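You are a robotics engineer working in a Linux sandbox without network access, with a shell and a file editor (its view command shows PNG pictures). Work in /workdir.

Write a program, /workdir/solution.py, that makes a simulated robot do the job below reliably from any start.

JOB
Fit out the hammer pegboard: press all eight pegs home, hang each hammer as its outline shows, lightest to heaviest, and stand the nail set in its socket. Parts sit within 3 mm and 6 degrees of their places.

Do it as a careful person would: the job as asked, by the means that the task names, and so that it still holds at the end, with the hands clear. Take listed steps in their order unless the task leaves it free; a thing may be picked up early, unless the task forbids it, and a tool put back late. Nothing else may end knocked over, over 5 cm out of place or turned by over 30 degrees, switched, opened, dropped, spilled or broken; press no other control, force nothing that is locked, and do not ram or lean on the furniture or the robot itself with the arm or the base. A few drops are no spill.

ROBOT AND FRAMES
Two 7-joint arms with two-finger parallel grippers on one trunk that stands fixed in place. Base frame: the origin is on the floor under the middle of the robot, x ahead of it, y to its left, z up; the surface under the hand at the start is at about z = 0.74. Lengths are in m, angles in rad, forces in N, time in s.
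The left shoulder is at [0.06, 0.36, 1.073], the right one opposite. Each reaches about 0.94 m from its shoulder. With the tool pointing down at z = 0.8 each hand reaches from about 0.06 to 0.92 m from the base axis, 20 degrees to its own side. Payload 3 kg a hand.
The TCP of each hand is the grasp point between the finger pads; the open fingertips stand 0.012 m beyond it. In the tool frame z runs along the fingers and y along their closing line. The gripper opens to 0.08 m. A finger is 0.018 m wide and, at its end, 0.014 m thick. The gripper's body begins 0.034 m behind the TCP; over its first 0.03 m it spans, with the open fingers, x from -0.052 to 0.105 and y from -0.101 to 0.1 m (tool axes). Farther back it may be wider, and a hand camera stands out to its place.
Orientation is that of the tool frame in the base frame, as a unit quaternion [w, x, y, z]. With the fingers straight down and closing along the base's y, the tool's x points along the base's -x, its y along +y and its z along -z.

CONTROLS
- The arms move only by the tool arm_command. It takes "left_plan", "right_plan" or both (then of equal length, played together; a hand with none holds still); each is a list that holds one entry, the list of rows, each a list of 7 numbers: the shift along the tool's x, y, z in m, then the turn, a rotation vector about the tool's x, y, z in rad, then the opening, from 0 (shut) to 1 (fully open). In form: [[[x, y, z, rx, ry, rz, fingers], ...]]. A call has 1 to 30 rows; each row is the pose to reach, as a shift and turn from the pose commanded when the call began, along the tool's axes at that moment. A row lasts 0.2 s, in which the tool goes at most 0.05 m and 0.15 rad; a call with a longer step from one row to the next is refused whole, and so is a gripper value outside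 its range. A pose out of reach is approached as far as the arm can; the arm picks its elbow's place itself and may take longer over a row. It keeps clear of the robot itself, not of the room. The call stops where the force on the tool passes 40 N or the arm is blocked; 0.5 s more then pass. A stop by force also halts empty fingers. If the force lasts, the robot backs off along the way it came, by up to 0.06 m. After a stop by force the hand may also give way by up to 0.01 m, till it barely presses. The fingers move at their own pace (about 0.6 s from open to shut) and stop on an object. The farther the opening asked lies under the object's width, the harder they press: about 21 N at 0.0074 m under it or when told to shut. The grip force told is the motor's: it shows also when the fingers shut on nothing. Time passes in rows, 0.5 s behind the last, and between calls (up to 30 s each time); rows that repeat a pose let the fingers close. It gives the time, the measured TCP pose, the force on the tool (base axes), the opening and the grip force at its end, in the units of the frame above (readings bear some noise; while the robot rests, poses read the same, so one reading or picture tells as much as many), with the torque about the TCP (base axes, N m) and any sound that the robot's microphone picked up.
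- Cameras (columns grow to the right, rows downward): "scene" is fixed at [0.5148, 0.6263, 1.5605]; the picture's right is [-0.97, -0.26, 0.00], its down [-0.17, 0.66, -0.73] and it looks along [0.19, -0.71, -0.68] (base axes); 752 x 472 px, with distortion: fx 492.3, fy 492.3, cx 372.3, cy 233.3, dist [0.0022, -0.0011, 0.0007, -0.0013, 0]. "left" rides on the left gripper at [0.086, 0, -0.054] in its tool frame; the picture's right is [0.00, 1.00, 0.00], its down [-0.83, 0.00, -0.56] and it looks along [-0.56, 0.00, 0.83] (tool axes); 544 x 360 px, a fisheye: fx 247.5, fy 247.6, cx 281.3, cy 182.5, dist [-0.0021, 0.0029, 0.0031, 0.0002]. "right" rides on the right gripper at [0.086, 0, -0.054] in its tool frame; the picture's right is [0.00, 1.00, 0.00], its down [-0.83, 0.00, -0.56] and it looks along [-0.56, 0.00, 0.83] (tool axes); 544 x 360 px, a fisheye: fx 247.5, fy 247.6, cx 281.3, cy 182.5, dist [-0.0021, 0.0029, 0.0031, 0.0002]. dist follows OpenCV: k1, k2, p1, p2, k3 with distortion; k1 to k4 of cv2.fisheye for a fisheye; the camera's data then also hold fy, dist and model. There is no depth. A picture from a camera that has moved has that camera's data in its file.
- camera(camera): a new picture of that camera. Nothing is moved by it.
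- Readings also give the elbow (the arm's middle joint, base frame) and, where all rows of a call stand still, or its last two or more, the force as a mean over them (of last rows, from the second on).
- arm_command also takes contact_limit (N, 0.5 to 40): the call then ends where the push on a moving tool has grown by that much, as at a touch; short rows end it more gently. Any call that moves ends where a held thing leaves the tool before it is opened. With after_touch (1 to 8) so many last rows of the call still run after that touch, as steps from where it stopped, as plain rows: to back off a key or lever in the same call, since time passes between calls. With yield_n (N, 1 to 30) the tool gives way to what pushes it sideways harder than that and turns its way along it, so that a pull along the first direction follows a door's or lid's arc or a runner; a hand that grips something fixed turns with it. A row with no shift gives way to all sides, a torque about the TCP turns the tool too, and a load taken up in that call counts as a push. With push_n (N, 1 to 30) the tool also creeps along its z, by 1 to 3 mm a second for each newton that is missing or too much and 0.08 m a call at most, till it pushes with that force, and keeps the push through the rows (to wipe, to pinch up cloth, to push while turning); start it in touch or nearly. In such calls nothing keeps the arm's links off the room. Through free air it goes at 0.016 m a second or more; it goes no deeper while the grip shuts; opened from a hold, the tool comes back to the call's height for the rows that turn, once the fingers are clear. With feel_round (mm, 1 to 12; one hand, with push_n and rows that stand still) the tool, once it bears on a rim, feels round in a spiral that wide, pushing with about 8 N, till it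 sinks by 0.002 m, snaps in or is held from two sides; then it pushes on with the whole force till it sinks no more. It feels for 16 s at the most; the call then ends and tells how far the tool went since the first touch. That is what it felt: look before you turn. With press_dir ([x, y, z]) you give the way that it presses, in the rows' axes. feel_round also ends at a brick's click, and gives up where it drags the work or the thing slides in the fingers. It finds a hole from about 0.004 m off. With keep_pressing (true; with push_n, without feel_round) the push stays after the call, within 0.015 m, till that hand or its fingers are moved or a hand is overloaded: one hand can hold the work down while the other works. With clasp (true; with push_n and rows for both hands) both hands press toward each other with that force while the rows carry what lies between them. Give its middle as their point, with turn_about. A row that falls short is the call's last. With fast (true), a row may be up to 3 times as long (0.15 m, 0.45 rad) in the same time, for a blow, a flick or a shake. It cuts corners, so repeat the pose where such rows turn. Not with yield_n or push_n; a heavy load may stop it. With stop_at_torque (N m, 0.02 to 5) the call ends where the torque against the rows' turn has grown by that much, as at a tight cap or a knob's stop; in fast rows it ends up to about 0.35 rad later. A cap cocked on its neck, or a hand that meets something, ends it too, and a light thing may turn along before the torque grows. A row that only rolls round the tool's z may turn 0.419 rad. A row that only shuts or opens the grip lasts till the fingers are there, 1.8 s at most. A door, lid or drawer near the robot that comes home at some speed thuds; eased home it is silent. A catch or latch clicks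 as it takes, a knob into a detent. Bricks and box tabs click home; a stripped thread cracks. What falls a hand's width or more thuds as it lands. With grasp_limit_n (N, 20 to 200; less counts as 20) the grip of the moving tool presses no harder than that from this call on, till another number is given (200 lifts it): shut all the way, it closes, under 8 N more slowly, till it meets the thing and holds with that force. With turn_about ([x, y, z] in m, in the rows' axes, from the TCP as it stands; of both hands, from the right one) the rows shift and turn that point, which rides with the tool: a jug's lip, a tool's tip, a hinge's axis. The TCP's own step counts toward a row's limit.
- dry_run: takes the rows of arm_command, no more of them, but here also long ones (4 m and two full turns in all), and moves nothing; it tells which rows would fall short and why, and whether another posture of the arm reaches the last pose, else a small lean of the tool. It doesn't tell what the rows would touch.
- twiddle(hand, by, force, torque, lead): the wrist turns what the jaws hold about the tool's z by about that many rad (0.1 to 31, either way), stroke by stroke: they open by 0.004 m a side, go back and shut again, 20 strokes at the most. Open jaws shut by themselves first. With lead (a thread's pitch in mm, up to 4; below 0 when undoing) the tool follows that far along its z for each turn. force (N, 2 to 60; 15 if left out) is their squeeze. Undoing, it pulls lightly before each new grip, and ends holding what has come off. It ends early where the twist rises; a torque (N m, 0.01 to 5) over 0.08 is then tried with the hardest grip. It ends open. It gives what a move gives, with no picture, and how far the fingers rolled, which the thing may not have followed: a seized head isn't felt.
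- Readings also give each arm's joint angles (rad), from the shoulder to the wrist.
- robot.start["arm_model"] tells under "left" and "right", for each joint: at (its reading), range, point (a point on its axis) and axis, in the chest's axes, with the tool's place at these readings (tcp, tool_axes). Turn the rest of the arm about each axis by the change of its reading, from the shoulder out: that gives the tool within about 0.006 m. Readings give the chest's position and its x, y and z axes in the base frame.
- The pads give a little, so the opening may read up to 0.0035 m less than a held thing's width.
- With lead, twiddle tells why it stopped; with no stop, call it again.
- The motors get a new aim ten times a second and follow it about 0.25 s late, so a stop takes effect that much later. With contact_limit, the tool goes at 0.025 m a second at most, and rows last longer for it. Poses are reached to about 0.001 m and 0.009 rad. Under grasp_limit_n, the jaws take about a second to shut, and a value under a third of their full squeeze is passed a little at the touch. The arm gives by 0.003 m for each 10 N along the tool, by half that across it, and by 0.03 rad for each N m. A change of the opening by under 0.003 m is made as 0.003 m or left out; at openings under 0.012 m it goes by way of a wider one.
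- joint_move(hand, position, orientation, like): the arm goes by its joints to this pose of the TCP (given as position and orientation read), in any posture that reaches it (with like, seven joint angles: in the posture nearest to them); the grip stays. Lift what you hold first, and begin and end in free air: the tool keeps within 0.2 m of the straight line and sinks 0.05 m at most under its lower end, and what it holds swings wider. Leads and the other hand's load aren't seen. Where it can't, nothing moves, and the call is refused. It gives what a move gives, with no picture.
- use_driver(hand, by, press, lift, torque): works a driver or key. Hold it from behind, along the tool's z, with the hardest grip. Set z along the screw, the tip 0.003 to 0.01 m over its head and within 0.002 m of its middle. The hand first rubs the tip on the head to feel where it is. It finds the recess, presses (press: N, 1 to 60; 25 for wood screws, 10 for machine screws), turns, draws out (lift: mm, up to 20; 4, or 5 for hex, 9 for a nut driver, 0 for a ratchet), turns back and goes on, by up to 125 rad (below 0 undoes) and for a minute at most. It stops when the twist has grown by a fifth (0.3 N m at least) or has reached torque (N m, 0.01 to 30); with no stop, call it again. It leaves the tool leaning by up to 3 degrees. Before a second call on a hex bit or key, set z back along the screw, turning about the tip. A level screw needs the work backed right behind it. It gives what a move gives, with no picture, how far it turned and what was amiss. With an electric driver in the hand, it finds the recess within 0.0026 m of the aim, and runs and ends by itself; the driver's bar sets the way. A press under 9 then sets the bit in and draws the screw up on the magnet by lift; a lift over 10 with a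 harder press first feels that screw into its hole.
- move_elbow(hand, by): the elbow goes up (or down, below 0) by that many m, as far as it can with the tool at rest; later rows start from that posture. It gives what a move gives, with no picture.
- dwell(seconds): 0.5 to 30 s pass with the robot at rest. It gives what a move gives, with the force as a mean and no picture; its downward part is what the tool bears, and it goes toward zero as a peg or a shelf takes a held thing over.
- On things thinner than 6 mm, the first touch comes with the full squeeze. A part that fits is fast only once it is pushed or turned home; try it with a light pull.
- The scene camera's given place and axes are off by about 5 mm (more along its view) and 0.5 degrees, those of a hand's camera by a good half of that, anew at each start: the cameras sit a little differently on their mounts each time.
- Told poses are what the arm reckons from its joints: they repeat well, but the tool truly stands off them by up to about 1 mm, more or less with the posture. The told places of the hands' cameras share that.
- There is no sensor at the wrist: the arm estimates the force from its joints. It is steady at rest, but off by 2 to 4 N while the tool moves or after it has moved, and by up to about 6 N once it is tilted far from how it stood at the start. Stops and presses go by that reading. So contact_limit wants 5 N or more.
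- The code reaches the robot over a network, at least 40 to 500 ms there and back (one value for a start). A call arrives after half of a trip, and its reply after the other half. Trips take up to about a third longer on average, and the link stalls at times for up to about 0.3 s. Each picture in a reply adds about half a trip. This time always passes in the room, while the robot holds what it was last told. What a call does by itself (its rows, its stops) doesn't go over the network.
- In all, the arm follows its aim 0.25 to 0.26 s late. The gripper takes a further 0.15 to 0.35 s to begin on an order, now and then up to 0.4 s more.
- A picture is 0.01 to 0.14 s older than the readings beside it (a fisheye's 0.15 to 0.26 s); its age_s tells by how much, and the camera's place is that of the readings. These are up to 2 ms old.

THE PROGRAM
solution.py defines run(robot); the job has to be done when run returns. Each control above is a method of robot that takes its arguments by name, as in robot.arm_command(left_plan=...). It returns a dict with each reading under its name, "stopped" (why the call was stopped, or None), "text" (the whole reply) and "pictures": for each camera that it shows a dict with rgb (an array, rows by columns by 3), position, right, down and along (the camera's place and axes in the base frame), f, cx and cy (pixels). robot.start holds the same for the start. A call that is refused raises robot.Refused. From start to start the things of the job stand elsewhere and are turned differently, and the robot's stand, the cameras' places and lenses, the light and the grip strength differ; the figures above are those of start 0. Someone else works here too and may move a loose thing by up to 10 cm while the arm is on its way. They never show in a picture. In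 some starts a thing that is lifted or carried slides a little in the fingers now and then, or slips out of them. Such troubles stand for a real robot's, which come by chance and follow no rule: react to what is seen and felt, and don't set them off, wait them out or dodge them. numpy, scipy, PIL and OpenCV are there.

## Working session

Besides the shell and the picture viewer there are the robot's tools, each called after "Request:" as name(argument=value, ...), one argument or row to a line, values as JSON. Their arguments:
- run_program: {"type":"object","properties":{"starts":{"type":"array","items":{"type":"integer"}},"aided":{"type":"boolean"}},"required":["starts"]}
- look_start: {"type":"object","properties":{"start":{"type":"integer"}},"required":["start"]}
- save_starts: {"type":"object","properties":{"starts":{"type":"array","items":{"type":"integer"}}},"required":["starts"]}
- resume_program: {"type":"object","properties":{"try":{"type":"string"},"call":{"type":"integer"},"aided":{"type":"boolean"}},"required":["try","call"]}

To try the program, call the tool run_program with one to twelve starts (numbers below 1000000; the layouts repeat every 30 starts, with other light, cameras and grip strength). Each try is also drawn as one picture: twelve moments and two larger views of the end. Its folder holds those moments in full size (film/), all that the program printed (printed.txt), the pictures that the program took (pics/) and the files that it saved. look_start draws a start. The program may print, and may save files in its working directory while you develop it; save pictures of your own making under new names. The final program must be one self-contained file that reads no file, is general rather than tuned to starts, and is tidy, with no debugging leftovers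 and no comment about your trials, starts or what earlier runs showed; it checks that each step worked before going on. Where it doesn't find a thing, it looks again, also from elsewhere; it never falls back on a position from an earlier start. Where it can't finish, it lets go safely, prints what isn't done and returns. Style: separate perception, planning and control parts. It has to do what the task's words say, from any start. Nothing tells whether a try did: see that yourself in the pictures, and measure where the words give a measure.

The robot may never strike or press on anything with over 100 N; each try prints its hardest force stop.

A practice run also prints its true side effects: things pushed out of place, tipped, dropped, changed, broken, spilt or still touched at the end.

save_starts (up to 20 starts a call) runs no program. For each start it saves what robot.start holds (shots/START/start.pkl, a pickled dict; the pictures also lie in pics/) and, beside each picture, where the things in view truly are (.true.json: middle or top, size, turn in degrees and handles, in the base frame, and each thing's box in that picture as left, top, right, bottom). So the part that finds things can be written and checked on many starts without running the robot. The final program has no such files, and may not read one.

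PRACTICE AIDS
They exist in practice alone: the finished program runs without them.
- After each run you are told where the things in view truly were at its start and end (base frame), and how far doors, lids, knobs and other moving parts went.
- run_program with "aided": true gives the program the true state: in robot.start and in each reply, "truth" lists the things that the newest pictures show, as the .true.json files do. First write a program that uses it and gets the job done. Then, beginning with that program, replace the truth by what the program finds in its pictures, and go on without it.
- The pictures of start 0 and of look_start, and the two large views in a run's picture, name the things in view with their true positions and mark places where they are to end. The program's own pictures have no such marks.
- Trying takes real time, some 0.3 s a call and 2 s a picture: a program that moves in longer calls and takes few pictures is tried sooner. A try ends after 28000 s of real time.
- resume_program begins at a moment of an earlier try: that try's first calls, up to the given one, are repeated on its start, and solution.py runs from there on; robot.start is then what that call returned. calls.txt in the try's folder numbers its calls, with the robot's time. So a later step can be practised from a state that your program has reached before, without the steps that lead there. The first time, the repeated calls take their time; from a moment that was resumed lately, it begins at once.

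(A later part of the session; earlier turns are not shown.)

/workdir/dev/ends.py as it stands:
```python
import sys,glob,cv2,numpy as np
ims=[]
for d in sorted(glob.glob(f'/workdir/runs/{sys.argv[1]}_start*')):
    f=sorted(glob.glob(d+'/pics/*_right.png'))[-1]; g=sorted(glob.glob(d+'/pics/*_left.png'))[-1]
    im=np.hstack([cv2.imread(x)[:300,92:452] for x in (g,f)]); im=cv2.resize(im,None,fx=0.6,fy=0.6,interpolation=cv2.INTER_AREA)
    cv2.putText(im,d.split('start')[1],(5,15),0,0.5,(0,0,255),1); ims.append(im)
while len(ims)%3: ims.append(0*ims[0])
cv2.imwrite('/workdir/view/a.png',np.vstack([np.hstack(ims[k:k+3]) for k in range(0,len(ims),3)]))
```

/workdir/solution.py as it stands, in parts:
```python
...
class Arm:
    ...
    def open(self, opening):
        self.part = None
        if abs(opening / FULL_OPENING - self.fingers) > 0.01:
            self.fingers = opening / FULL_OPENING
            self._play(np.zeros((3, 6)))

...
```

View /workdir/view/a.png

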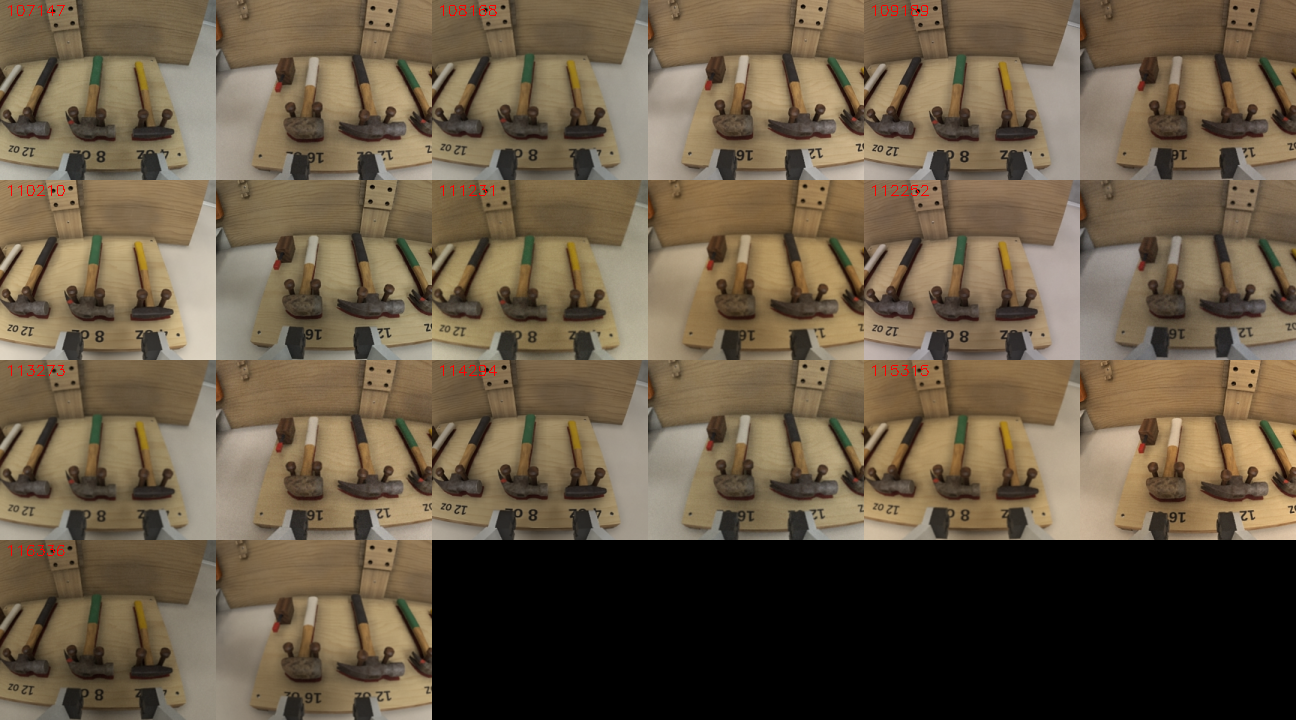

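Request:
run_program(
  starts=[117357,118378,119399,120420,121441,122462,123483,124504,125525,126546],
)

```text
start 117357: the program ran to its end; ended at 753 s after 398 calls; force stops 0; side effects: none; picture: runs/046_start117357/film.png
truly, at the start (base frame, m): yellow tack hammer middle [0.663, -0.15, 0.748], turned -110.0 degrees; green curved claw hammer middle [0.687, -0.305, 0.751], turned -90.0 degrees; black straight claw hammer middle [0.72, 0.269, 0.752], turned -94.0 degrees; white cross peen hammer middle [0.658, 0.116, 0.753], turned -80.0 degrees; nail set middle [0.684, -0.384, 0.756], turned -90.0 degrees; hammer peg middle [0.622, 0.009, 0.782], turned -90.0 degrees; hammer peg middle [0.622, -0.039, 0.782], turned -90.0 degrees; hammer peg middle [0.664, 0.009, 0.782], turned -90.0 degrees; hammer peg middle [0.664, -0.039, 0.782], turned -90.0 degrees; hammer peg middle [0.706, 0.009, 0.782], turned -90.0 degrees; hammer peg middle [0.706, -0.039, 0.782], turned -90.0 degrees; hammer peg middle [0.748, 0.009, 0.782], turned -90.0 degrees; hammer peg middle [0.748, -0.039, 0.782], turned -90.0 degrees; worn face middle [0.583, -0.5, 0.757], turned -90.0 degrees
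truly, at the end (base frame, m): yellow tack hammer middle [0.856, 0.189, 0.917], turned -89.0 degrees; green curved claw hammer middle [0.853, 0.071, 0.905], turned -90.0 degrees; black straight claw hammer middle [0.854, -0.071, 0.901], turned -89.0 degrees; white cross peen hammer middle [0.85, -0.193, 0.909], turned -90.0 degrees; nail set middle [0.839, -0.259, 0.877], turned -91.0 degrees; hammer peg middle [0.848, 0.164, 1.008], turned 90.0 degrees; hammer peg middle [0.848, 0.206, 1.008], turned -90.0 degrees; hammer peg middle [0.848, 0.095, 1.006], turned 90.0 degrees; hammer peg middle [0.848, 0.048, 1.001], turned 89.0 degrees; hammer peg middle [0.848, -0.044, 1.001], turned 90.0 degrees; hammer peg middle [0.848, -0.093, 1.007], turned -6.0 degrees; hammer peg middle [0.848, -0.215, 0.991], turned -88.0 degrees; hammer peg middle [0.848, -0.169, 0.991], turned -90.0 degrees
Done: the pegs, the hammers and the nail set are home.

start 118378: the program ran to its end; ended at 869 s after 416 calls; force stops 0; side effects: none; picture: runs/046_start118378/film.png
truly, at the start (base frame, m): yellow tack hammer middle [0.686, -0.143, 0.748], turned -86.0 degrees; green curved claw hammer middle [0.72, -0.261, 0.751], turned -91.0 degrees; black straight claw hammer middle [0.689, 0.275, 0.752], turned -89.0 degrees; white cross peen hammer middle [0.723, 0.122, 0.753], turned -100.0 degrees; nail set middle [0.684, -0.384, 0.756], turned -90.0 degrees; hammer peg middle [0.622, 0.009, 0.782], turned -90.0 degrees; hammer peg middle [0.622, -0.039, 0.782], turned -90.0 degrees; hammer peg middle [0.664, 0.009, 0.782], turned -90.0 degrees; hammer peg middle [0.664, -0.039, 0.782], turned -90.0 degrees; hammer peg middle [0.706, 0.009, 0.782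], turned -90.0 degrees; hammer peg middle [0.706, -0.039, 0.782], turned -90.0 degrees; hammer peg middle [0.748, 0.009, 0.782], turned -90.0 degrees; hammer peg middle [0.748, -0.039, 0.782], turned -90.0 degrees
truly, at the end (base frame, m): yellow tack hammer middle [0.856, 0.188, 0.917], turned -91.0 degrees; green curved claw hammer middle [0.853, 0.071, 0.904], turned -90.0 degrees; black straight claw hammer middle [0.854, -0.071, 0.9], turned -90.0 degrees; white cross peen hammer middle [0.851, -0.194, 0.909], turned -89.0 degrees; nail set middle [0.839, -0.258, 0.877], turned -90.0 degrees; hammer peg middle [0.848, 0.164, 1.008], turned 90.0 degrees; hammer peg middle [0.848, 0.206, 1.008], turned -90.0 degrees; hammer peg middle [0.848, 0.095, 1.005], turned 90.0 degrees; hammer peg middle [0.848, 0.048, 1.001], turned 89.0 degrees; hammer peg middle [0.848, -0.044, 1.0], turned 90.0 degrees; hammer peg middle [0.848, -0.093, 1.007], turned 47.0 degrees; hammer peg middle [0.848, -0.215, 0.991], turned -88.0 degrees; hammer peg middle [0.848, -0.169, 0.991], turned -90.0 degrees
Done: the pegs, the hammers and the nail set are home.

start 119399: the program ran to its end; ended at 818 s after 416 calls; force stops 0; side effects: none; picture: runs/046_start119399/film.png
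truly, at the start (base frame, m): yellow tack hammer middle [0.692, -0.161, 0.748], turned -81.0 degrees; green curved claw hammer middle [0.657, -0.299, 0.751], turned -90.0 degrees; black straight claw hammer middle [0.685, 0.259, 0.752], turned -91.0 degrees; white cross peen hammer middle [0.703, 0.107, 0.753], turned -96.0 degrees; nail set middle [0.684, -0.384, 0.756], turned -90.0 degrees; hammer peg middle [0.622, 0.009, 0.782], turned -90.0 degrees; hammer peg middle [0.622, -0.039, 0.782], turned -90.0 degrees; hammer peg middle [0.664, 0.009, 0.782], turned -90.0 degrees; hammer peg middle [0.664, -0.039, 0.782], turned -90.0 degrees; hammer peg middle [0.706, 0.009, 0.782], turned -90.0 degrees; hammer peg middle [0.706, -0.039, 0.782], turned -90.0 degrees; hammer peg middle [0.748, 0.009, 0.782], turned -90.0 degrees; hammer peg middle [0.748, -0.039, 0.782], turned -90.0 degrees
truly, at the end (base frame, m): yellow tack hammer middle [0.856, 0.189, 0.917], turned -90.0 degrees; green curved claw hammer middle [0.854, 0.071, 0.905], turned -90.0 degrees; black straight claw hammer middle [0.852, -0.071, 0.901], turned -90.0 degrees; white cross peen hammer middle [0.853, -0.194, 0.909], turned -90.0 degrees; nail set middle [0.84, -0.259, 0.877], turned -90.0 degrees; hammer peg middle [0.848, 0.164, 1.008], turned 90.0 degrees; hammer peg middle [0.848, 0.206, 1.008], turned -90.0 degrees; hammer peg middle [0.848, 0.095, 1.006], turned 90.0 degrees; hammer peg middle [0.848, 0.048, 1.001], turned 89.0 degrees; hammer peg middle [0.848, -0.044, 1.0], turned 90.0 degrees; hammer peg middle [0.848, -0.093, 1.007], turned -88.0 degrees; hammer peg middle [0.848, -0.215, 0.991], turned -87.0 degrees; hammer peg middle [0.848, -0.169, 0.991], turned -90.0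 degrees
nail set: things lie otherwise than they did
Done: the pegs, the hammers and the nail set are home.

start 120420: the program ran to its end; ended at 894 s after 449 calls; force stops 0; side effects: none; picture: runs/046_start120420/film.png
truly, at the start (base frame, m): yellow tack hammer middle [0.656, -0.193, 0.748], turned -102.0 degrees; green curved claw hammer middle [0.729, -0.333, 0.751], turned -87.0 degrees; black straight claw hammer middle [0.695, 0.205, 0.752], turned -90.0 degrees; white cross peen hammer middle [0.75, 0.038, 0.753], turned -85.0 degrees; nail set middle [0.684, -0.434, 0.756], turned -90.0 degrees; hammer peg middle [0.622, -0.041, 0.782], turned -90.0 degrees; hammer peg middle [0.622, -0.089, 0.782], turned -90.0 degrees; hammer peg middle [0.664, -0.041, 0.782], turned -90.0 degrees; hammer peg middle [0.664, -0.089, 0.782], turned -90.0 degrees; hammer peg middle [0.706, -0.041, 0.782], turned -90.0 degrees; hammer peg middle [0.706, -0.089, 0.782], turned -90.0 degrees; hammer peg middle [0.748, -0.041, 0.782], turned -90.0 degrees; hammer peg middle [0.748, -0.089, 0.782], turned -90.0 degrees
truly, at the end (base frame, m): yellow tack hammer middle [0.856, 0.138, 0.917], turned -90.0 degrees; green curved claw hammer middle [0.854, 0.022, 0.905], turned -91.0 degrees; black straight claw hammer middle [0.853, -0.121, 0.9], turned -90.0 degrees; white cross peen hammer middle [0.851, -0.244, 0.909], turned -89.0 degrees; nail set middle [0.839, -0.309, 0.877], turned -89.0 degrees; hammer peg middle [0.848, 0.156, 1.008], turned 90.0 degrees; hammer peg middle [0.848, 0.114, 1.008], turned 79.0 degrees; hammer peg middle [0.848, 0.046, 1.006], turned 90.0 degrees; hammer peg middle [0.848, -0.001, 1.001],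 turned 89.0 degrees; hammer peg middle [0.848, -0.093, 1.0], turned 86.0 degrees; hammer peg middle [0.848, -0.142, 1.007], turned 91.0 degrees; hammer peg middle [0.848, -0.265, 0.991], turned 11.0 degrees; hammer peg middle [0.848, -0.219, 0.991], turned -90.0 degrees
Done: the pegs, the hammers and the nail set are home.

start 121441: the program ran to its end; ended at 844 s after 430 calls; force stops 0; side effects: none; picture: runs/046_start121441/film.png
truly, at the start (base frame, m): yellow tack hammer middle [0.663, -0.177, 0.748], turned -100.0 degrees; green curved claw hammer middle [0.706, -0.318, 0.751], turned -96.0 degrees; black straight claw hammer middle [0.675, 0.218, 0.752], turned -79.0 degrees; white cross peen hammer middle [0.705, 0.043, 0.753], turned -102.0 degrees; nail set middle [0.684, -0.434, 0.756], turned -90.0 degrees; hammer peg middle [0.622, -0.041, 0.782], turned -90.0 degrees; hammer peg middle [0.622, -0.089, 0.782], turned -90.0 degrees; hammer peg middle [0.664, -0.041, 0.782], turned -90.0 degrees; hammer peg middle [0.664, -0.089, 0.782], turned -90.0 degrees; hammer peg middle [0.706, -0.041, 0.782], turned -90.0 degrees; hammer peg middle [0.706, -0.089, 0.782], turned -90.0 degrees; hammer peg middle [0.748, -0.041, 0.782], turned -90.0 degrees; hammer peg middle [0.748, -0.089, 0.782], turned -90.0 degrees
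truly, at the end (base frame, m): yellow tack hammer middle [0.855, 0.138, 0.917], turned -89.0 degrees; green curved claw hammer middle [0.853, 0.021, 0.905], turned -90.0 degrees; black straight claw hammer middle [0.853, -0.121, 0.9], turned -89.0 degrees; white cross peen hammer middle [0.851, -0.245, 0.909], turned -89.0 degrees; nail set middle [0.841, -0.308, 0.877], turned -89.0 degrees; hammer peg middle [0.848, 0.156, 1.008], turned 90.0 degrees; hammer peg middle [0.848, 0.114, 1.008], turned -33.0 degrees; hammer peg middle [0.848, 0.045, 1.006], turned 90.0 degrees; hammer peg middle [0.848, -0.002, 1.001], turned 90.0 degrees; hammer peg middle [0.848, -0.094, 1.0], turned 86.0 degrees; hammer peg middle [0.848, -0.142, 1.007], turned 91.0 degrees; hammer peg middle [0.848, -0.265, 0.991], turned -88.0 degrees; hammer peg middle [0.848, -0.219, 0.991], turned -90.0 degrees
Done: the pegs, the hammers and the nail set are home.

start 122462: the program ran to its end; ended at 883 s after 405 calls; force stops 0; side effects: none; picture: runs/046_start122462/film.png
truly, at the start (base frame, m): yellow tack hammer middle [0.679, -0.157, 0.748], turned -93.0 degrees; green curved claw hammer middle [0.727, -0.294, 0.751], turned -87.0 degrees; black straight claw hammer middle [0.682, 0.272, 0.752], turned -79.0 degrees; white cross peen hammer middle [0.704, 0.111, 0.753], turned -86.0 degrees; nail set middle [0.684, -0.384, 0.756], turned -90.0 degrees; hammer peg middle [0.622, 0.009, 0.782], turned -90.0 degrees; hammer peg middle [0.622, -0.039, 0.782], turned -90.0 degrees; hammer peg middle [0.664, 0.009, 0.782], turned -90.0 degrees; hammer peg middle [0.664, -0.039, 0.782], turned -90.0 degrees; hammer peg middle [0.706, 0.009, 0.782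], turned -90.0 degrees; hammer peg middle [0.706, -0.039, 0.782], turned -90.0 degrees; hammer peg middle [0.748, 0.009, 0.782], turned -90.0 degrees; hammer peg middle [0.748, -0.039, 0.782], turned -90.0 degrees
truly, at the end (base frame, m): yellow tack hammer middle [0.856, 0.188, 0.917], turned -90.0 degrees; green curved claw hammer middle [0.854, 0.071, 0.905], turned -90.0 degrees; black straight claw hammer middle [0.854, -0.072, 0.901], turned -89.0 degrees; white cross peen hammer middle [0.851, -0.193, 0.909], turned -89.0 degrees; nail set middle [0.839, -0.258, 0.877], turned -90.0 degrees; hammer peg middle [0.848, 0.164, 1.008], turned 90.0 degrees; hammer peg middle [0.848, 0.206, 1.008], turned -90.0 degrees; hammer peg middle [0.848, 0.095, 1.006], turned 90.0 degrees; hammer peg middle [0.848, 0.049, 1.001], turned 89.0 degrees; hammer peg middle [0.848, -0.044, 1.001], turned 90.0 degrees; hammer peg middle [0.848, -0.093, 1.007], turned -88.0 degrees; hammer peg middle [0.848, -0.215, 0.991], turned -88.0 degrees; hammer peg middle [0.848, -0.169, 0.991], turned -90.0 degrees
Done: the pegs, the hammers and the nail set are home.

start 123483: the program ran to its end; ended at 932 s after 407 calls; force stops 0; side effects: none; picture: runs/046_start123483/film.png
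truly, at the start (base frame, m): yellow tack hammer middle [0.665, -0.128, 0.748], turned -97.0 degrees; green curved claw hammer middle [0.704, -0.27, 0.751], turned -94.0 degrees; black straight claw hammer middle [0.674, 0.234, 0.752], turned -94.0 degrees; white cross peen hammer middle [0.655, 0.098, 0.753], turned -88.0 degrees; nail set middle [0.684, -0.384, 0.756], turned -90.0 degrees; hammer peg middle [0.622, 0.009, 0.782], turned -90.0 degrees; hammer peg middle [0.622, -0.039, 0.782], turned -90.0 degrees; hammer peg middle [0.664, 0.009, 0.782], turned -90.0 degrees; hammer peg middle [0.664, -0.039, 0.782], turned -90.0 degrees; hammer peg middle [0.706, 0.009, 0.782], turned -90.0 degrees; hammer peg middle [0.706, -0.039, 0.782], turned -90.0 degrees; hammer peg middle [0.748, 0.009, 0.782], turned -90.0 degrees; hammer peg middle [0.748, -0.039, 0.782], turned -90.0 degrees
truly, at the end (base frame, m): yellow tack hammer middle [0.856, 0.187, 0.917], turned -90.0 degrees; green curved claw hammer middle [0.854, 0.071, 0.905], turned -90.0 degrees; black straight claw hammer middle [0.854, -0.071, 0.9], turned -89.0 degrees; white cross peen hammer middle [0.851, -0.194, 0.909], turned -90.0 degrees; nail set middle [0.839, -0.259, 0.877], turned -90.0 degrees; hammer peg middle [0.848, 0.164, 1.008], turned 91.0 degrees; hammer peg middle [0.848, 0.206, 1.008], turned -90.0 degrees; hammer peg middle [0.848, 0.095, 1.006], turned 90.0 degrees; hammer peg middle [0.848, 0.049, 1.001], turned 89.0 degrees; hammer peg middle [0.848, -0.044, 1.0], turned 89.0 degrees; hammer peg middle [0.848, -0.093, 1.007], turned -17.0 degrees; hammer peg middle [0.848, -0.215, 0.991], turned -88.0 degrees; hammer peg middle [0.848, -0.169, 0.991], turned -90.0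 degrees
Done: the pegs, the hammers and the nail set are home.

start 124504: the program ran to its end; ended at 793 s after 419 calls; force stops 0; side effects: none; picture: runs/046_start124504/film.png
truly, at the start (base frame, m): yellow tack hammer middle [0.662, -0.077, 0.748], turned -100.0 degrees; green curved claw hammer middle [0.703, -0.244, 0.751], turned -86.0 degrees; black straight claw hammer middle [0.679, 0.333, 0.752], turned -91.0 degrees; white cross peen hammer middle [0.744, 0.167, 0.753], turned -100.0 degrees; nail set middle [0.684, -0.334, 0.756], turned -90.0 degrees; hammer peg middle [0.622, 0.059, 0.782], turned -90.0 degrees; hammer peg middle [0.622, 0.011, 0.782], turned -90.0 degrees; hammer peg middle [0.664, 0.059, 0.782], turned -90.0 degrees; hammer peg middle [0.664, 0.011, 0.782], turned -90.0 degrees; hammer peg middle [0.706, 0.059, 0.782], turned -90.0 degrees; hammer peg middle [0.706, 0.011, 0.782], turned -90.0 degrees; hammer peg middle [0.748, 0.059, 0.782], turned -90.0 degrees; hammer peg middle [0.748, 0.011, 0.782], turned -90.0 degrees
truly, at the end (base frame, m): yellow tack hammer middle [0.856, 0.239, 0.917], turned -90.0 degrees; green curved claw hammer middle [0.852, 0.121, 0.905], turned -91.0 degrees; black straight claw hammer middle [0.853, -0.021, 0.901], turned -90.0 degrees; white cross peen hammer middle [0.851, -0.144, 0.909], turned -89.0 degrees; nail set middle [0.84, -0.208, 0.877], turned -89.0 degrees; hammer peg middle [0.848, -0.165, 0.991], turned -90.0 degrees; hammer peg middle [0.848, -0.119, 0.991], turned 92.0 degrees; hammer peg middle [0.848, 0.007, 1.001], turned 91.0 degrees; hammer peg middle [0.848, -0.042, 1.007], turned 90.0 degrees; hammer peg middle [0.848,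 0.145, 1.006], turned 89.0 degrees; hammer peg middle [0.848, 0.099, 1.002], turned 89.0 degrees; hammer peg middle [0.848, 0.256, 1.008], turned -109.0 degrees; hammer peg middle [0.848, 0.214, 1.008], turned 90.0 degrees
Done: the pegs, the hammers and the nail set are home.

start 125525: the program ran to its end; ended at 800 s after 429 calls; force stops 0; side effects: none; picture: runs/046_start125525/film.png
truly, at the start (base frame, m): yellow tack hammer middle [0.704, -0.148, 0.748], turned -97.0 degrees; green curved claw hammer middle [0.717, -0.276, 0.751], turned -94.0 degrees; black straight claw hammer middle [0.668, 0.284, 0.752], turned -84.0 degrees; white cross peen hammer middle [0.703, 0.137, 0.753], turned -98.0 degrees; nail set middle [0.684, -0.384, 0.756], turned -90.0 degrees; hammer peg middle [0.622, 0.009, 0.782], turned -90.0 degrees; hammer peg middle [0.622, -0.039, 0.782], turned -90.0 degrees; hammer peg middle [0.664, 0.009, 0.782], turned -90.0 degrees; hammer peg middle [0.664, -0.039, 0.782], turned -90.0 degrees; hammer peg middle [0.706, 0.009, 0.782], turned -90.0 degrees; hammer peg middle [0.706, -0.039, 0.782], turned -90.0 degrees; hammer peg middle [0.748, 0.009, 0.782], turned -90.0 degrees; hammer peg middle [0.748, -0.039, 0.782], turned -90.0 degrees
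truly, at the end (base frame, m): yellow tack hammer middle [0.856, 0.189, 0.917], turned -90.0 degrees; green curved claw hammer middle [0.854, 0.071, 0.905], turned -90.0 degrees; black straight claw hammer middle [0.854, -0.071, 0.9], turned -89.0 degrees; white cross peen hammer middle [0.851, -0.195, 0.909], turned -89.0 degrees; nail set middle [0.84, -0.258, 0.877], turned -89.0 degrees; hammer peg middle [0.848, 0.164, 1.008], turned 90.0 degrees; hammer peg middle [0.848, 0.206, 1.008], turned -90.0 degrees; hammer peg middle [0.848, 0.095, 1.006], turned 90.0 degrees; hammer peg middle [0.848, 0.048, 1.001], turned 89.0 degrees; hammer peg middle [0.848, -0.044, 1.001], turned 90.0 degrees; hammer peg middle [0.848, -0.093, 1.007], turned 10.0 degrees; hammer peg middle [0.848, -0.215, 0.991], turned -88.0 degrees; hammer peg middle [0.848, -0.169, 0.991], turned -90.0 degrees
Done: the pegs, the hammers and the nail set are home.

start 126546: the program ran to its end; ended at 893 s after 395 calls; force stops 0; side effects: none; picture: runs/046_start126546/film.png
truly, at the start (base frame, m): yellow tack hammer middle [0.701, -0.135, 0.748], turned -96.0 degrees; green curved claw hammer middle [0.679, -0.31, 0.751], turned -88.0 degrees; black straight claw hammer middle [0.691, 0.288, 0.752], turned -84.0 degrees; white cross peen hammer middle [0.709, 0.111, 0.753], turned -100.0 degrees; nail set middle [0.684, -0.384, 0.756], turned -90.0 degrees; hammer peg middle [0.622, 0.009, 0.782], turned -90.0 degrees; hammer peg middle [0.622, -0.039, 0.782], turned -90.0 degrees; hammer peg middle [0.664, 0.009, 0.782], turned -90.0 degrees; hammer peg middle [0.664, -0.039, 0.782], turned -90.0 degrees; hammer peg middle [0.706, 0.009, 0.782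], turned -90.0 degrees; hammer peg middle [0.706, -0.039, 0.782], turned -90.0 degrees; hammer peg middle [0.748, 0.009, 0.782], turned -90.0 degrees; hammer peg middle [0.748, -0.039, 0.782], turned -90.0 degrees
truly, at the end (base frame, m): yellow tack hammer middle [0.855, 0.188, 0.917], turned -90.0 degrees; green curved claw hammer middle [0.854, 0.072, 0.904], turned -90.0 degrees; black straight claw hammer middle [0.853, -0.071, 0.9], turned -90.0 degrees; white cross peen hammer middle [0.851, -0.194, 0.909], turned -90.0 degrees; nail set middle [0.84, -0.258, 0.877], turned -89.0 degrees; hammer peg middle [0.848, 0.164, 1.008], turned 90.0 degrees; hammer peg middle [0.848, 0.206, 1.008], turned -90.0 degrees; hammer peg middle [0.848, 0.095, 1.006], turned 90.0 degrees; hammer peg middle [0.848, 0.048, 1.001], turned 89.0 degrees; hammer peg middle [0.848, -0.044, 1.0], turned 90.0 degrees; hammer peg middle [0.848, -0.093, 1.007], turned 38.0 degrees; hammer peg middle [0.848, -0.215, 0.991], turned -88.0 degrees; hammer peg middle [0.848, -0.169, 0.991], turned -90.0 degrees
Done: the pegs, the hammers and the nail set are home.
```

Request:
run_program(
  starts=[127567,128588,129609,130630,131651,132672,133693,134714,135735,136756],
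)

```text
start 127567: the program ran to its end; ended at 769 s after 389 calls; force stops 0; side effects: none; picture: runs/047_start127567/film.png
truly, at the start (base frame, m): yellow tack hammer middle [0.671, -0.143, 0.748], turned -85.0 degrees; green curved claw hammer middle [0.697, -0.284, 0.751], turned -80.0 degrees; black straight claw hammer middle [0.71, 0.289, 0.752], turned -83.0 degrees; white cross peen hammer middle [0.693, 0.098, 0.753], turned -101.0 degrees; nail set middle [0.684, -0.384, 0.756], turned -90.0 degrees; hammer peg middle [0.622, 0.009, 0.782], turned -90.0 degrees; hammer peg middle [0.622, -0.039, 0.782], turned -90.0 degrees; hammer peg middle [0.664, 0.009, 0.782], turned -90.0 degrees; hammer peg middle [0.664, -0.039, 0.782], turned -90.0 degrees; hammer peg middle [0.706, 0.009, 0.782], turned -90.0 degrees; hammer peg middle [0.706, -0.039, 0.782], turned -90.0 degrees; hammer peg middle [0.748, 0.009, 0.782], turned -90.0 degrees; hammer peg middle [0.748, -0.039, 0.782], turned -90.0 degrees; worn face middle [0.583, -0.5, 0.757], turned -90.0 degrees
truly, at the end (base frame, m): yellow tack hammer middle [0.856, 0.189, 0.917], turned -90.0 degrees; green curved claw hammer middle [0.853, 0.071, 0.905], turned -90.0 degrees; black straight claw hammer middle [0.853, -0.072, 0.901], turned -90.0 degrees; white cross peen hammer middle [0.851, -0.194, 0.909], turned -89.0 degrees; nail set middle [0.84, -0.258, 0.877], turned -89.0 degrees; hammer peg middle [0.848, 0.164, 1.008], turned 90.0 degrees; hammer peg middle [0.848, 0.206, 1.008], turned -90.0 degrees; hammer peg middle [0.848, 0.095, 1.006], turned 90.0 degrees; hammer peg middle [0.848, 0.048, 1.001], turned 89.0 degrees; hammer peg middle [0.848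, -0.044, 1.0], turned 89.0 degrees; hammer peg middle [0.848, -0.093, 1.007], turned 75.0 degrees; hammer peg middle [0.848, -0.215, 0.991], turned -88.0 degrees; hammer peg middle [0.848, -0.169, 0.991], turned -90.0 degrees
Done: the pegs, the hammers and the nail set are home.

start 128588: the program ran to its end; ended at 812 s after 392 calls; force stops 0; side effects: none; picture: runs/047_start128588/film.png
truly, at the start (base frame, m): yellow tack hammer middle [0.664, -0.158, 0.748], turned -80.0 degrees; green curved claw hammer middle [0.717, -0.298, 0.751], turned -97.0 degrees; black straight claw hammer middle [0.714, 0.261, 0.752], turned -90.0 degrees; white cross peen hammer middle [0.658, 0.111, 0.753], turned -92.0 degrees; nail set middle [0.684, -0.384, 0.756], turned -90.0 degrees; hammer peg middle [0.622, 0.009, 0.782], turned -90.0 degrees; hammer peg middle [0.622, -0.039, 0.782], turned -90.0 degrees; hammer peg middle [0.664, 0.009, 0.782], turned -90.0 degrees; hammer peg middle [0.664, -0.039, 0.782], turned -90.0 degrees; hammer peg middle [0.706, 0.009, 0.782], turned -90.0 degrees; hammer peg middle [0.706, -0.039, 0.782], turned -90.0 degrees; hammer peg middle [0.748, 0.009, 0.782], turned -90.0 degrees; hammer peg middle [0.748, -0.039, 0.782], turned -90.0 degrees
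truly, at the end (base frame, m): yellow tack hammer middle [0.855, 0.189, 0.917], turned -90.0 degrees; green curved claw hammer middle [0.854, 0.071, 0.904], turned -90.0 degrees; black straight claw hammer middle [0.853, -0.071, 0.901], turned -89.0 degrees; white cross peen hammer middle [0.85, -0.194, 0.909], turned -89.0 degrees; nail set middle [0.84, -0.258, 0.877], turned -90.0 degrees; hammer peg middle [0.848, 0.164, 1.008], turned 90.0 degrees; hammer peg middle [0.848, 0.206, 1.008], turned -90.0 degrees; hammer peg middle [0.848, 0.095, 1.005], turned 90.0 degrees; hammer peg middle [0.848, 0.049, 1.001], turned 88.0 degrees; hammer peg middle [0.848, -0.043, 1.001], turned 89.0 degrees; hammer peg middle [0.848, -0.093, 1.007], turned 27.0 degrees; hammer peg middle [0.848, -0.215, 0.991], turned -88.0 degrees; hammer peg middle [0.848, -0.169, 0.991], turned -90.0 degrees
Done: the pegs, the hammers and the nail set are home.

start 129609: the program ran to its end; ended at 790 s after 415 calls; force stops 0; side effects: none; picture: runs/047_start129609/film.png
truly, at the start (base frame, m): yellow tack hammer middle [0.71, -0.177, 0.748], turned -85.0 degrees; green curved claw hammer middle [0.688, -0.299, 0.751], turned -92.0 degrees; black straight claw hammer middle [0.693, 0.226, 0.752], turned -89.0 degrees; white cross peen hammer middle [0.714, 0.094, 0.753], turned -82.0 degrees; nail set middle [0.684, -0.384, 0.756], turned -90.0 degrees; hammer peg middle [0.622, 0.009, 0.782], turned -90.0 degrees; hammer peg middle [0.622, -0.039, 0.782], turned -90.0 degrees; hammer peg middle [0.664, 0.009, 0.782], turned -90.0 degrees; hammer peg middle [0.664, -0.039, 0.782], turned -90.0 degrees; hammer peg middle [0.706, 0.009, 0.782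], turned -90.0 degrees; hammer peg middle [0.706, -0.039, 0.782], turned -90.0 degrees; hammer peg middle [0.748, 0.009, 0.782], turned -90.0 degrees; hammer peg middle [0.748, -0.039, 0.782], turned -90.0 degrees
truly, at the end (base frame, m): yellow tack hammer middle [0.856, 0.189, 0.917], turned -91.0 degrees; green curved claw hammer middle [0.853, 0.07, 0.905], turned -91.0 degrees; black straight claw hammer middle [0.852, -0.071, 0.901], turned -90.0 degrees; white cross peen hammer middle [0.85, -0.195, 0.909], turned -90.0 degrees; nail set middle [0.84, -0.259, 0.877], turned -89.0 degrees; hammer peg middle [0.848, 0.164, 1.008], turned 90.0 degrees; hammer peg middle [0.848, 0.206, 1.008], turned -90.0 degrees; hammer peg middle [0.848, 0.095, 1.006], turned 90.0 degrees; hammer peg middle [0.848, 0.048, 1.001], turned 90.0 degrees; hammer peg middle [0.848, -0.043, 1.001], turned 89.0 degrees; hammer peg middle [0.848, -0.093, 1.007], turned 74.0 degrees; hammer peg middle [0.848, -0.215, 0.991], turned -88.0 degrees; hammer peg middle [0.848, -0.169, 0.991], turned -90.0 degrees
Done: the pegs, the hammers and the nail set are home.

start 130630: the program ran to its end; ended at 813 s after 432 calls; force stops 0; side effects: none; picture: runs/047_start130630/film.png
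truly, at the start (base frame, m): yellow tack hammer middle [0.724, -0.162, 0.748], turned -92.0 degrees; green curved claw hammer middle [0.705, -0.301, 0.751], turned -86.0 degrees; black straight claw hammer middle [0.693, 0.279, 0.752], turned -94.0 degrees; white cross peen hammer middle [0.666, 0.112, 0.753], turned -81.0 degrees; nail set middle [0.684, -0.384, 0.756], turned -90.0 degrees; hammer peg middle [0.622, 0.009, 0.782], turned -90.0 degrees; hammer peg middle [0.622, -0.039, 0.782], turned -90.0 degrees; hammer peg middle [0.664, 0.009, 0.782], turned -90.0 degrees; hammer peg middle [0.664, -0.039, 0.782], turned -90.0 degrees; hammer peg middle [0.706, 0.009, 0.782], turned -90.0 degrees; hammer peg middle [0.706, -0.039, 0.782], turned -90.0 degrees; hammer peg middle [0.748, 0.009, 0.782], turned -90.0 degrees; hammer peg middle [0.748, -0.039, 0.782], turned -90.0 degrees
truly, at the end (base frame, m): yellow tack hammer middle [0.855, 0.189, 0.917], turned -90.0 degrees; green curved claw hammer middle [0.853, 0.071, 0.905], turned -91.0 degrees; black straight claw hammer middle [0.854, -0.071, 0.901], turned -89.0 degrees; white cross peen hammer middle [0.85, -0.194, 0.909], turned -89.0 degrees; nail set middle [0.84, -0.258, 0.877], turned -89.0 degrees; hammer peg middle [0.848, 0.164, 1.008], turned 90.0 degrees; hammer peg middle [0.848, 0.206, 1.008], turned -90.0 degrees; hammer peg middle [0.848, 0.095, 1.006], turned 90.0 degrees; hammer peg middle [0.848, 0.048, 1.001], turned 90.0 degrees; hammer peg middle [0.848, -0.044, 1.001], turned 90.0 degrees; hammer peg middle [0.848, -0.093, 1.007], turned -89.0 degrees; hammer peg middle [0.848, -0.215, 0.991], turned -88.0 degrees; hammer peg middle [0.848, -0.169, 0.991], turned -90.0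 degrees
Done: the pegs, the hammers and the nail set are home.

start 131651: the program ran to its end; ended at 899 s after 395 calls; force stops 0; side effects: none; picture: runs/047_start131651/film.png
truly, at the start (base frame, m): yellow tack hammer middle [0.666, -0.24, 0.748], turned -82.0 degrees; green curved claw hammer middle [0.696, -0.397, 0.751], turned -83.0 degrees; black straight claw hammer middle [0.688, 0.172, 0.752], turned -84.0 degrees; white cross peen hammer middle [0.749, 0.015, 0.753], turned -81.0 degrees; nail set middle [0.684, -0.484, 0.756], turned -90.0 degrees; hammer peg middle [0.622, -0.091, 0.782], turned -90.0 degrees; hammer peg middle [0.622, -0.139, 0.782], turned -90.0 degrees; hammer peg middle [0.664, -0.091, 0.782], turned -90.0 degrees; hammer peg middle [0.664, -0.139, 0.782], turned -90.0 degrees; hammer peg middle [0.706, -0.091, 0.782], turned -90.0 degrees; hammer peg middle [0.706, -0.139, 0.782], turned -90.0 degrees; hammer peg middle [0.748, -0.091, 0.782], turned -90.0 degrees; hammer peg middle [0.748, -0.139, 0.782], turned -90.0 degrees
truly, at the end (base frame, m): yellow tack hammer middle [0.856, 0.089, 0.917], turned -90.0 degrees; green curved claw hammer middle [0.853, -0.029, 0.905], turned -91.0 degrees; black straight claw hammer middle [0.853, -0.171, 0.901], turned -90.0 degrees; white cross peen hammer middle [0.851, -0.294, 0.909], turned -89.0 degrees; nail set middle [0.839, -0.36, 0.877], turned -90.0 degrees; hammer peg middle [0.848, -0.005, 1.006], turned 92.0 degrees; hammer peg middle [0.848, -0.051, 1.001], turned 90.0 degrees; hammer peg middle [0.848, 0.106, 1.008], turned 91.0 degrees; hammer peg middle [0.848, 0.064, 1.008], turned -136.0 degrees; hammer peg middle [0.848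, -0.192, 1.007], turned 40.0 degrees; hammer peg middle [0.848, -0.144, 1.001], turned 90.0 degrees; hammer peg middle [0.848, -0.269, 0.991], turned -90.0 degrees; hammer peg middle [0.848, -0.315, 0.991], turned -88.0 degrees
Done: the pegs, the hammers and the nail set are home.

start 132672: the program ran to its end; ended at 827 s after 431 calls; force stops 0; side effects: none; picture: runs/047_start132672/film.png
truly, at the start (base frame, m): yellow tack hammer middle [0.705, -0.185, 0.748], turned -95.0 degrees; green curved claw hammer middle [0.691, -0.331, 0.751], turned -101.0 degrees; black straight claw hammer middle [0.672, 0.223, 0.752], turned -83.0 degrees; white cross peen hammer middle [0.698, 0.059, 0.753], turned -101.0 degrees; nail set middle [0.684, -0.434, 0.756], turned -90.0 degrees; hammer peg middle [0.622, -0.041, 0.782], turned -90.0 degrees; hammer peg middle [0.622, -0.089, 0.782], turned -90.0 degrees; hammer peg middle [0.664, -0.041, 0.782], turned -90.0 degrees; hammer peg middle [0.664, -0.089, 0.782], turned -90.0 degrees; hammer peg middle [0.706, -0.041, 0.782], turned -90.0 degrees; hammer peg middle [0.706, -0.089, 0.782], turned -90.0 degrees; hammer peg middle [0.748, -0.041, 0.782], turned -90.0 degrees; hammer peg middle [0.748, -0.089, 0.782], turned -90.0 degrees
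truly, at the end (base frame, m): yellow tack hammer middle [0.856, 0.139, 0.917], turned -90.0 degrees; green curved claw hammer middle [0.853, 0.021, 0.905], turned -90.0 degrees; black straight claw hammer middle [0.853, -0.121, 0.901], turned -90.0 degrees; white cross peen hammer middle [0.85, -0.244, 0.909], turned -90.0 degrees; nail set middle [0.839, -0.308, 0.877], turned -90.0 degrees; hammer peg middle [0.848, 0.114, 1.008], turned -9.0 degrees; hammer peg middle [0.848, 0.156, 1.008], turned -90.0 degrees; hammer peg middle [0.848, 0.045, 1.006], turned 90.0 degrees; hammer peg middle [0.848, -0.001, 1.001], turned 90.0 degrees; hammer peg middle [0.848, -0.093, 1.001], turned 88.0 degrees; hammer peg middle [0.848, -0.143, 1.007], turned 91.0 degrees; hammer peg middle [0.848, -0.265, 0.991], turned -88.0 degrees; hammer peg middle [0.848, -0.219, 0.991], turned -90.0 degrees
Done: the pegs, the hammers and the nail set are home.

start 133693: the program ran to its end; ended at 785 s after 392 calls; force stops 0; side effects: none; picture: runs/047_start133693/film.png
truly, at the start (base frame, m): yellow tack hammer middle [0.652, -0.156, 0.748], turned -96.0 degrees; green curved claw hammer middle [0.695, -0.276, 0.751], turned -92.0 degrees; black straight claw hammer middle [0.718, 0.285, 0.752], turned -87.0 degrees; white cross peen hammer middle [0.684, 0.109, 0.753], turned -73.0 degrees; nail set middle [0.684, -0.384, 0.756], turned -90.0 degrees; hammer peg middle [0.622, 0.009, 0.782], turned -90.0 degrees; hammer peg middle [0.622, -0.039, 0.782], turned -90.0 degrees; hammer peg middle [0.664, 0.009, 0.782], turned -90.0 degrees; hammer peg middle [0.664, -0.039, 0.782], turned -90.0 degrees; hammer peg middle [0.706, 0.009, 0.782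], turned -90.0 degrees; hammer peg middle [0.706, -0.039, 0.782], turned -90.0 degrees; hammer peg middle [0.748, 0.009, 0.782], turned -90.0 degrees; hammer peg middle [0.748, -0.039, 0.782], turned -90.0 degrees
truly, at the end (base frame, m): yellow tack hammer middle [0.855, 0.189, 0.917], turned -90.0 degrees; green curved claw hammer middle [0.853, 0.072, 0.905], turned -90.0 degrees; black straight claw hammer middle [0.854, -0.071, 0.9], turned -89.0 degrees; white cross peen hammer middle [0.85, -0.195, 0.909], turned -89.0 degrees; nail set middle [0.839, -0.259, 0.877], turned -89.0 degrees; hammer peg middle [0.848, 0.164, 1.008], turned 90.0 degrees; hammer peg middle [0.848, 0.206, 1.008], turned -90.0 degrees; hammer peg middle [0.848, 0.095, 1.006], turned 90.0 degrees; hammer peg middle [0.848, 0.048, 1.001], turned 89.0 degrees; hammer peg middle [0.848, -0.044, 1.0], turned 90.0 degrees; hammer peg middle [0.848, -0.093, 1.007], turned 18.0 degrees; hammer peg middle [0.848, -0.215, 0.991], turned -88.0 degrees; hammer peg middle [0.848, -0.169, 0.991], turned -90.0 degrees
Done: the pegs, the hammers and the nail set are home.

start 134714: the program ran to its end; ended at 882 s after 412 calls; force stops 0; side effects: none; picture: runs/047_start134714/film.png
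truly, at the start (base frame, m): yellow tack hammer middle [0.74, -0.148, 0.748], turned -90.0 degrees; green curved claw hammer middle [0.696, -0.299, 0.751], turned -84.0 degrees; black straight claw hammer middle [0.671, 0.246, 0.752], turned -91.0 degrees; white cross peen hammer middle [0.687, 0.097, 0.753], turned -99.0 degrees; nail set middle [0.684, -0.384, 0.756], turned -90.0 degrees; hammer peg middle [0.622, 0.009, 0.782], turned -90.0 degrees; hammer peg middle [0.622, -0.039, 0.782], turned -90.0 degrees; hammer peg middle [0.664, 0.009, 0.782], turned -90.0 degrees; hammer peg middle [0.664, -0.039, 0.782], turned -90.0 degrees; hammer peg middle [0.706, 0.009, 0.782], turned -90.0 degrees; hammer peg middle [0.706, -0.039, 0.782], turned -90.0 degrees; hammer peg middle [0.748, 0.009, 0.782], turned -90.0 degrees; hammer peg middle [0.748, -0.039, 0.782], turned -90.0 degrees
truly, at the end (base frame, m): yellow tack hammer middle [0.856, 0.189, 0.917], turned -90.0 degrees; green curved claw hammer middle [0.853, 0.071, 0.905], turned -91.0 degrees; black straight claw hammer middle [0.853, -0.071, 0.9], turned -90.0 degrees; white cross peen hammer middle [0.851, -0.194, 0.909], turned -90.0 degrees; nail set middle [0.839, -0.259, 0.877], turned -90.0 degrees; hammer peg middle [0.848, 0.164, 1.008], turned 90.0 degrees; hammer peg middle [0.848, 0.206, 1.008], turned -90.0 degrees; hammer peg middle [0.848, 0.095, 1.006], turned 90.0 degrees; hammer peg middle [0.848, 0.048, 1.001], turned 89.0 degrees; hammer peg middle [0.848, -0.044, 1.0], turned 90.0 degrees; hammer peg middle [0.848, -0.093, 1.007], turned -33.0 degrees; hammer peg middle [0.848, -0.215, 0.991], turned -88.0 degrees; hammer peg middle [0.848, -0.169, 0.991], turned -90.0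 degrees
Done: the pegs, the hammers and the nail set are home.

start 135735: the program ran to its end; ended at 834 s after 440 calls; force stops 0; side effects: none; picture: runs/047_start135735/film.png
truly, at the start (base frame, m): yellow tack hammer middle [0.722, -0.228, 0.748], turned -95.0 degrees; green curved claw hammer middle [0.734, -0.378, 0.751], turned -83.0 degrees; black straight claw hammer middle [0.733, 0.171, 0.752], turned -91.0 degrees; white cross peen hammer middle [0.728, 0.008, 0.753], turned -72.0 degrees; nail set middle [0.734, -0.484, 0.756], turned -90.0 degrees; hammer peg middle [0.672, -0.091, 0.782], turned -90.0 degrees; hammer peg middle [0.672, -0.139, 0.782], turned -90.0 degrees; hammer peg middle [0.714, -0.091, 0.782], turned -90.0 degrees; hammer peg middle [0.714, -0.139, 0.782], turned -90.0 degrees; hammer peg middle [0.756, -0.091, 0.782], turned -90.0 degrees; hammer peg middle [0.756, -0.139, 0.782], turned -90.0 degrees; hammer peg middle [0.798, -0.091, 0.782], turned -90.0 degrees; hammer peg middle [0.798, -0.139, 0.782], turned -90.0 degrees
truly, at the end (base frame, m): yellow tack hammer middle [0.905, 0.088, 0.917], turned -90.0 degrees; green curved claw hammer middle [0.903, -0.03, 0.905], turned -91.0 degrees; black straight claw hammer middle [0.902, -0.171, 0.901], turned -90.0 degrees; white cross peen hammer middle [0.901, -0.294, 0.909], turned -89.0 degrees; nail set middle [0.889, -0.36, 0.877], turned -90.0 degrees; hammer peg middle [0.898, 0.106, 1.008], turned 90.0 degrees; hammer peg middle [0.898, 0.064, 1.008], turned 65.0 degrees; hammer peg middle [0.898, -0.005, 1.006], turned 89.0 degrees; hammer peg middle [0.898, -0.051, 1.002], turned -70.0 degrees; hammer peg middle [0.898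, -0.192, 1.007], turned 90.0 degrees; hammer peg middle [0.898, -0.143, 1.001], turned 90.0 degrees; hammer peg middle [0.898, -0.269, 0.991], turned -90.0 degrees; hammer peg middle [0.898, -0.315, 0.991], turned -89.0 degrees
Done: the pegs, the hammers and the nail set are home.

start 136756: the program ran to its end; ended at 834 s after 431 calls; force stops 0; side effects: none; picture: runs/047_start136756/film.png
truly, at the start (base frame, m): yellow tack hammer middle [0.758, -0.036, 0.748], turned -87.0 degrees; green curved claw hammer middle [0.753, -0.182, 0.751], turned -82.0 degrees; black straight claw hammer middle [0.744, 0.344, 0.752], turned -90.0 degrees; white cross peen hammer middle [0.731, 0.2, 0.753], turned -85.0 degrees; nail set middle [0.734, -0.284, 0.756], turned -90.0 degrees; hammer peg middle [0.672, 0.109, 0.782], turned -90.0 degrees; hammer peg middle [0.672, 0.061, 0.782], turned -90.0 degrees; hammer peg middle [0.714, 0.109, 0.782], turned -90.0 degrees; hammer peg middle [0.714, 0.061, 0.782], turned -90.0 degrees; hammer peg middle [0.756, 0.109, 0.782], turned -90.0 degrees; hammer peg middle [0.756, 0.061, 0.782], turned -90.0 degrees; hammer peg middle [0.798, 0.109, 0.782], turned -90.0 degrees; hammer peg middle [0.798, 0.061, 0.782], turned -90.0 degrees
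truly, at the end (base frame, m): yellow tack hammer middle [0.905, 0.288, 0.917], turned -90.0 degrees; green curved claw hammer middle [0.904, 0.171, 0.905], turned -91.0 degrees; black straight claw hammer middle [0.903, 0.029, 0.901], turned -90.0 degrees; white cross peen hammer middle [0.9, -0.094, 0.909], turned -90.0 degrees; nail set middle [0.889, -0.159, 0.877], turned -89.0 degrees; hammer peg middle [0.898, -0.069, 0.991], turned -168.0 degrees; hammer peg middle [0.898, -0.115, 0.991], turned 91.0 degrees; hammer peg middle [0.898, 0.056, 1.001], turned 12.0 degrees; hammer peg middle [0.898, 0.008, 1.007], turned 92.0 degrees; hammer peg middle [0.898, 0.149, 1.001], turned 90.0 degrees; hammer peg middle [0.898, 0.195, 1.006], turned -90.0 degrees; hammer peg middle [0.898, 0.264, 1.008], turned 91.0 degrees; hammer peg middle [0.898, 0.306, 1.008], turned -90.0 degrees
Done: the pegs, the hammers and the nail set are home.
```

```bash
cd /workdir && python3 dev/ends.py '04[67]' && md5sum solution.py dev/solution_045.py && grep -c "open(['\"]\|pickle\|truth" solution.py; grep -hv "^Done" runs/04[567]_*/printed.txt; tail -5 solution.py
```

```text
10bfdd8badaa728e846f6aedd2746118  solution.py
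10bfdd8badaa728e846f6aedd2746118  dev/solution_045.py
0
16 oz cross peen hammer: it has slid in the fingers
16 oz cross peen hammer: no way home in that grasp
12 oz straight claw hammer: it met a peg on its way in
12 oz straight claw hammer: no way home in that grasp
nail set: things lie otherwise than they did
        self.release(arm, passage, part.kind.home, board)


def run(robot):
    Job(robot).run()
```

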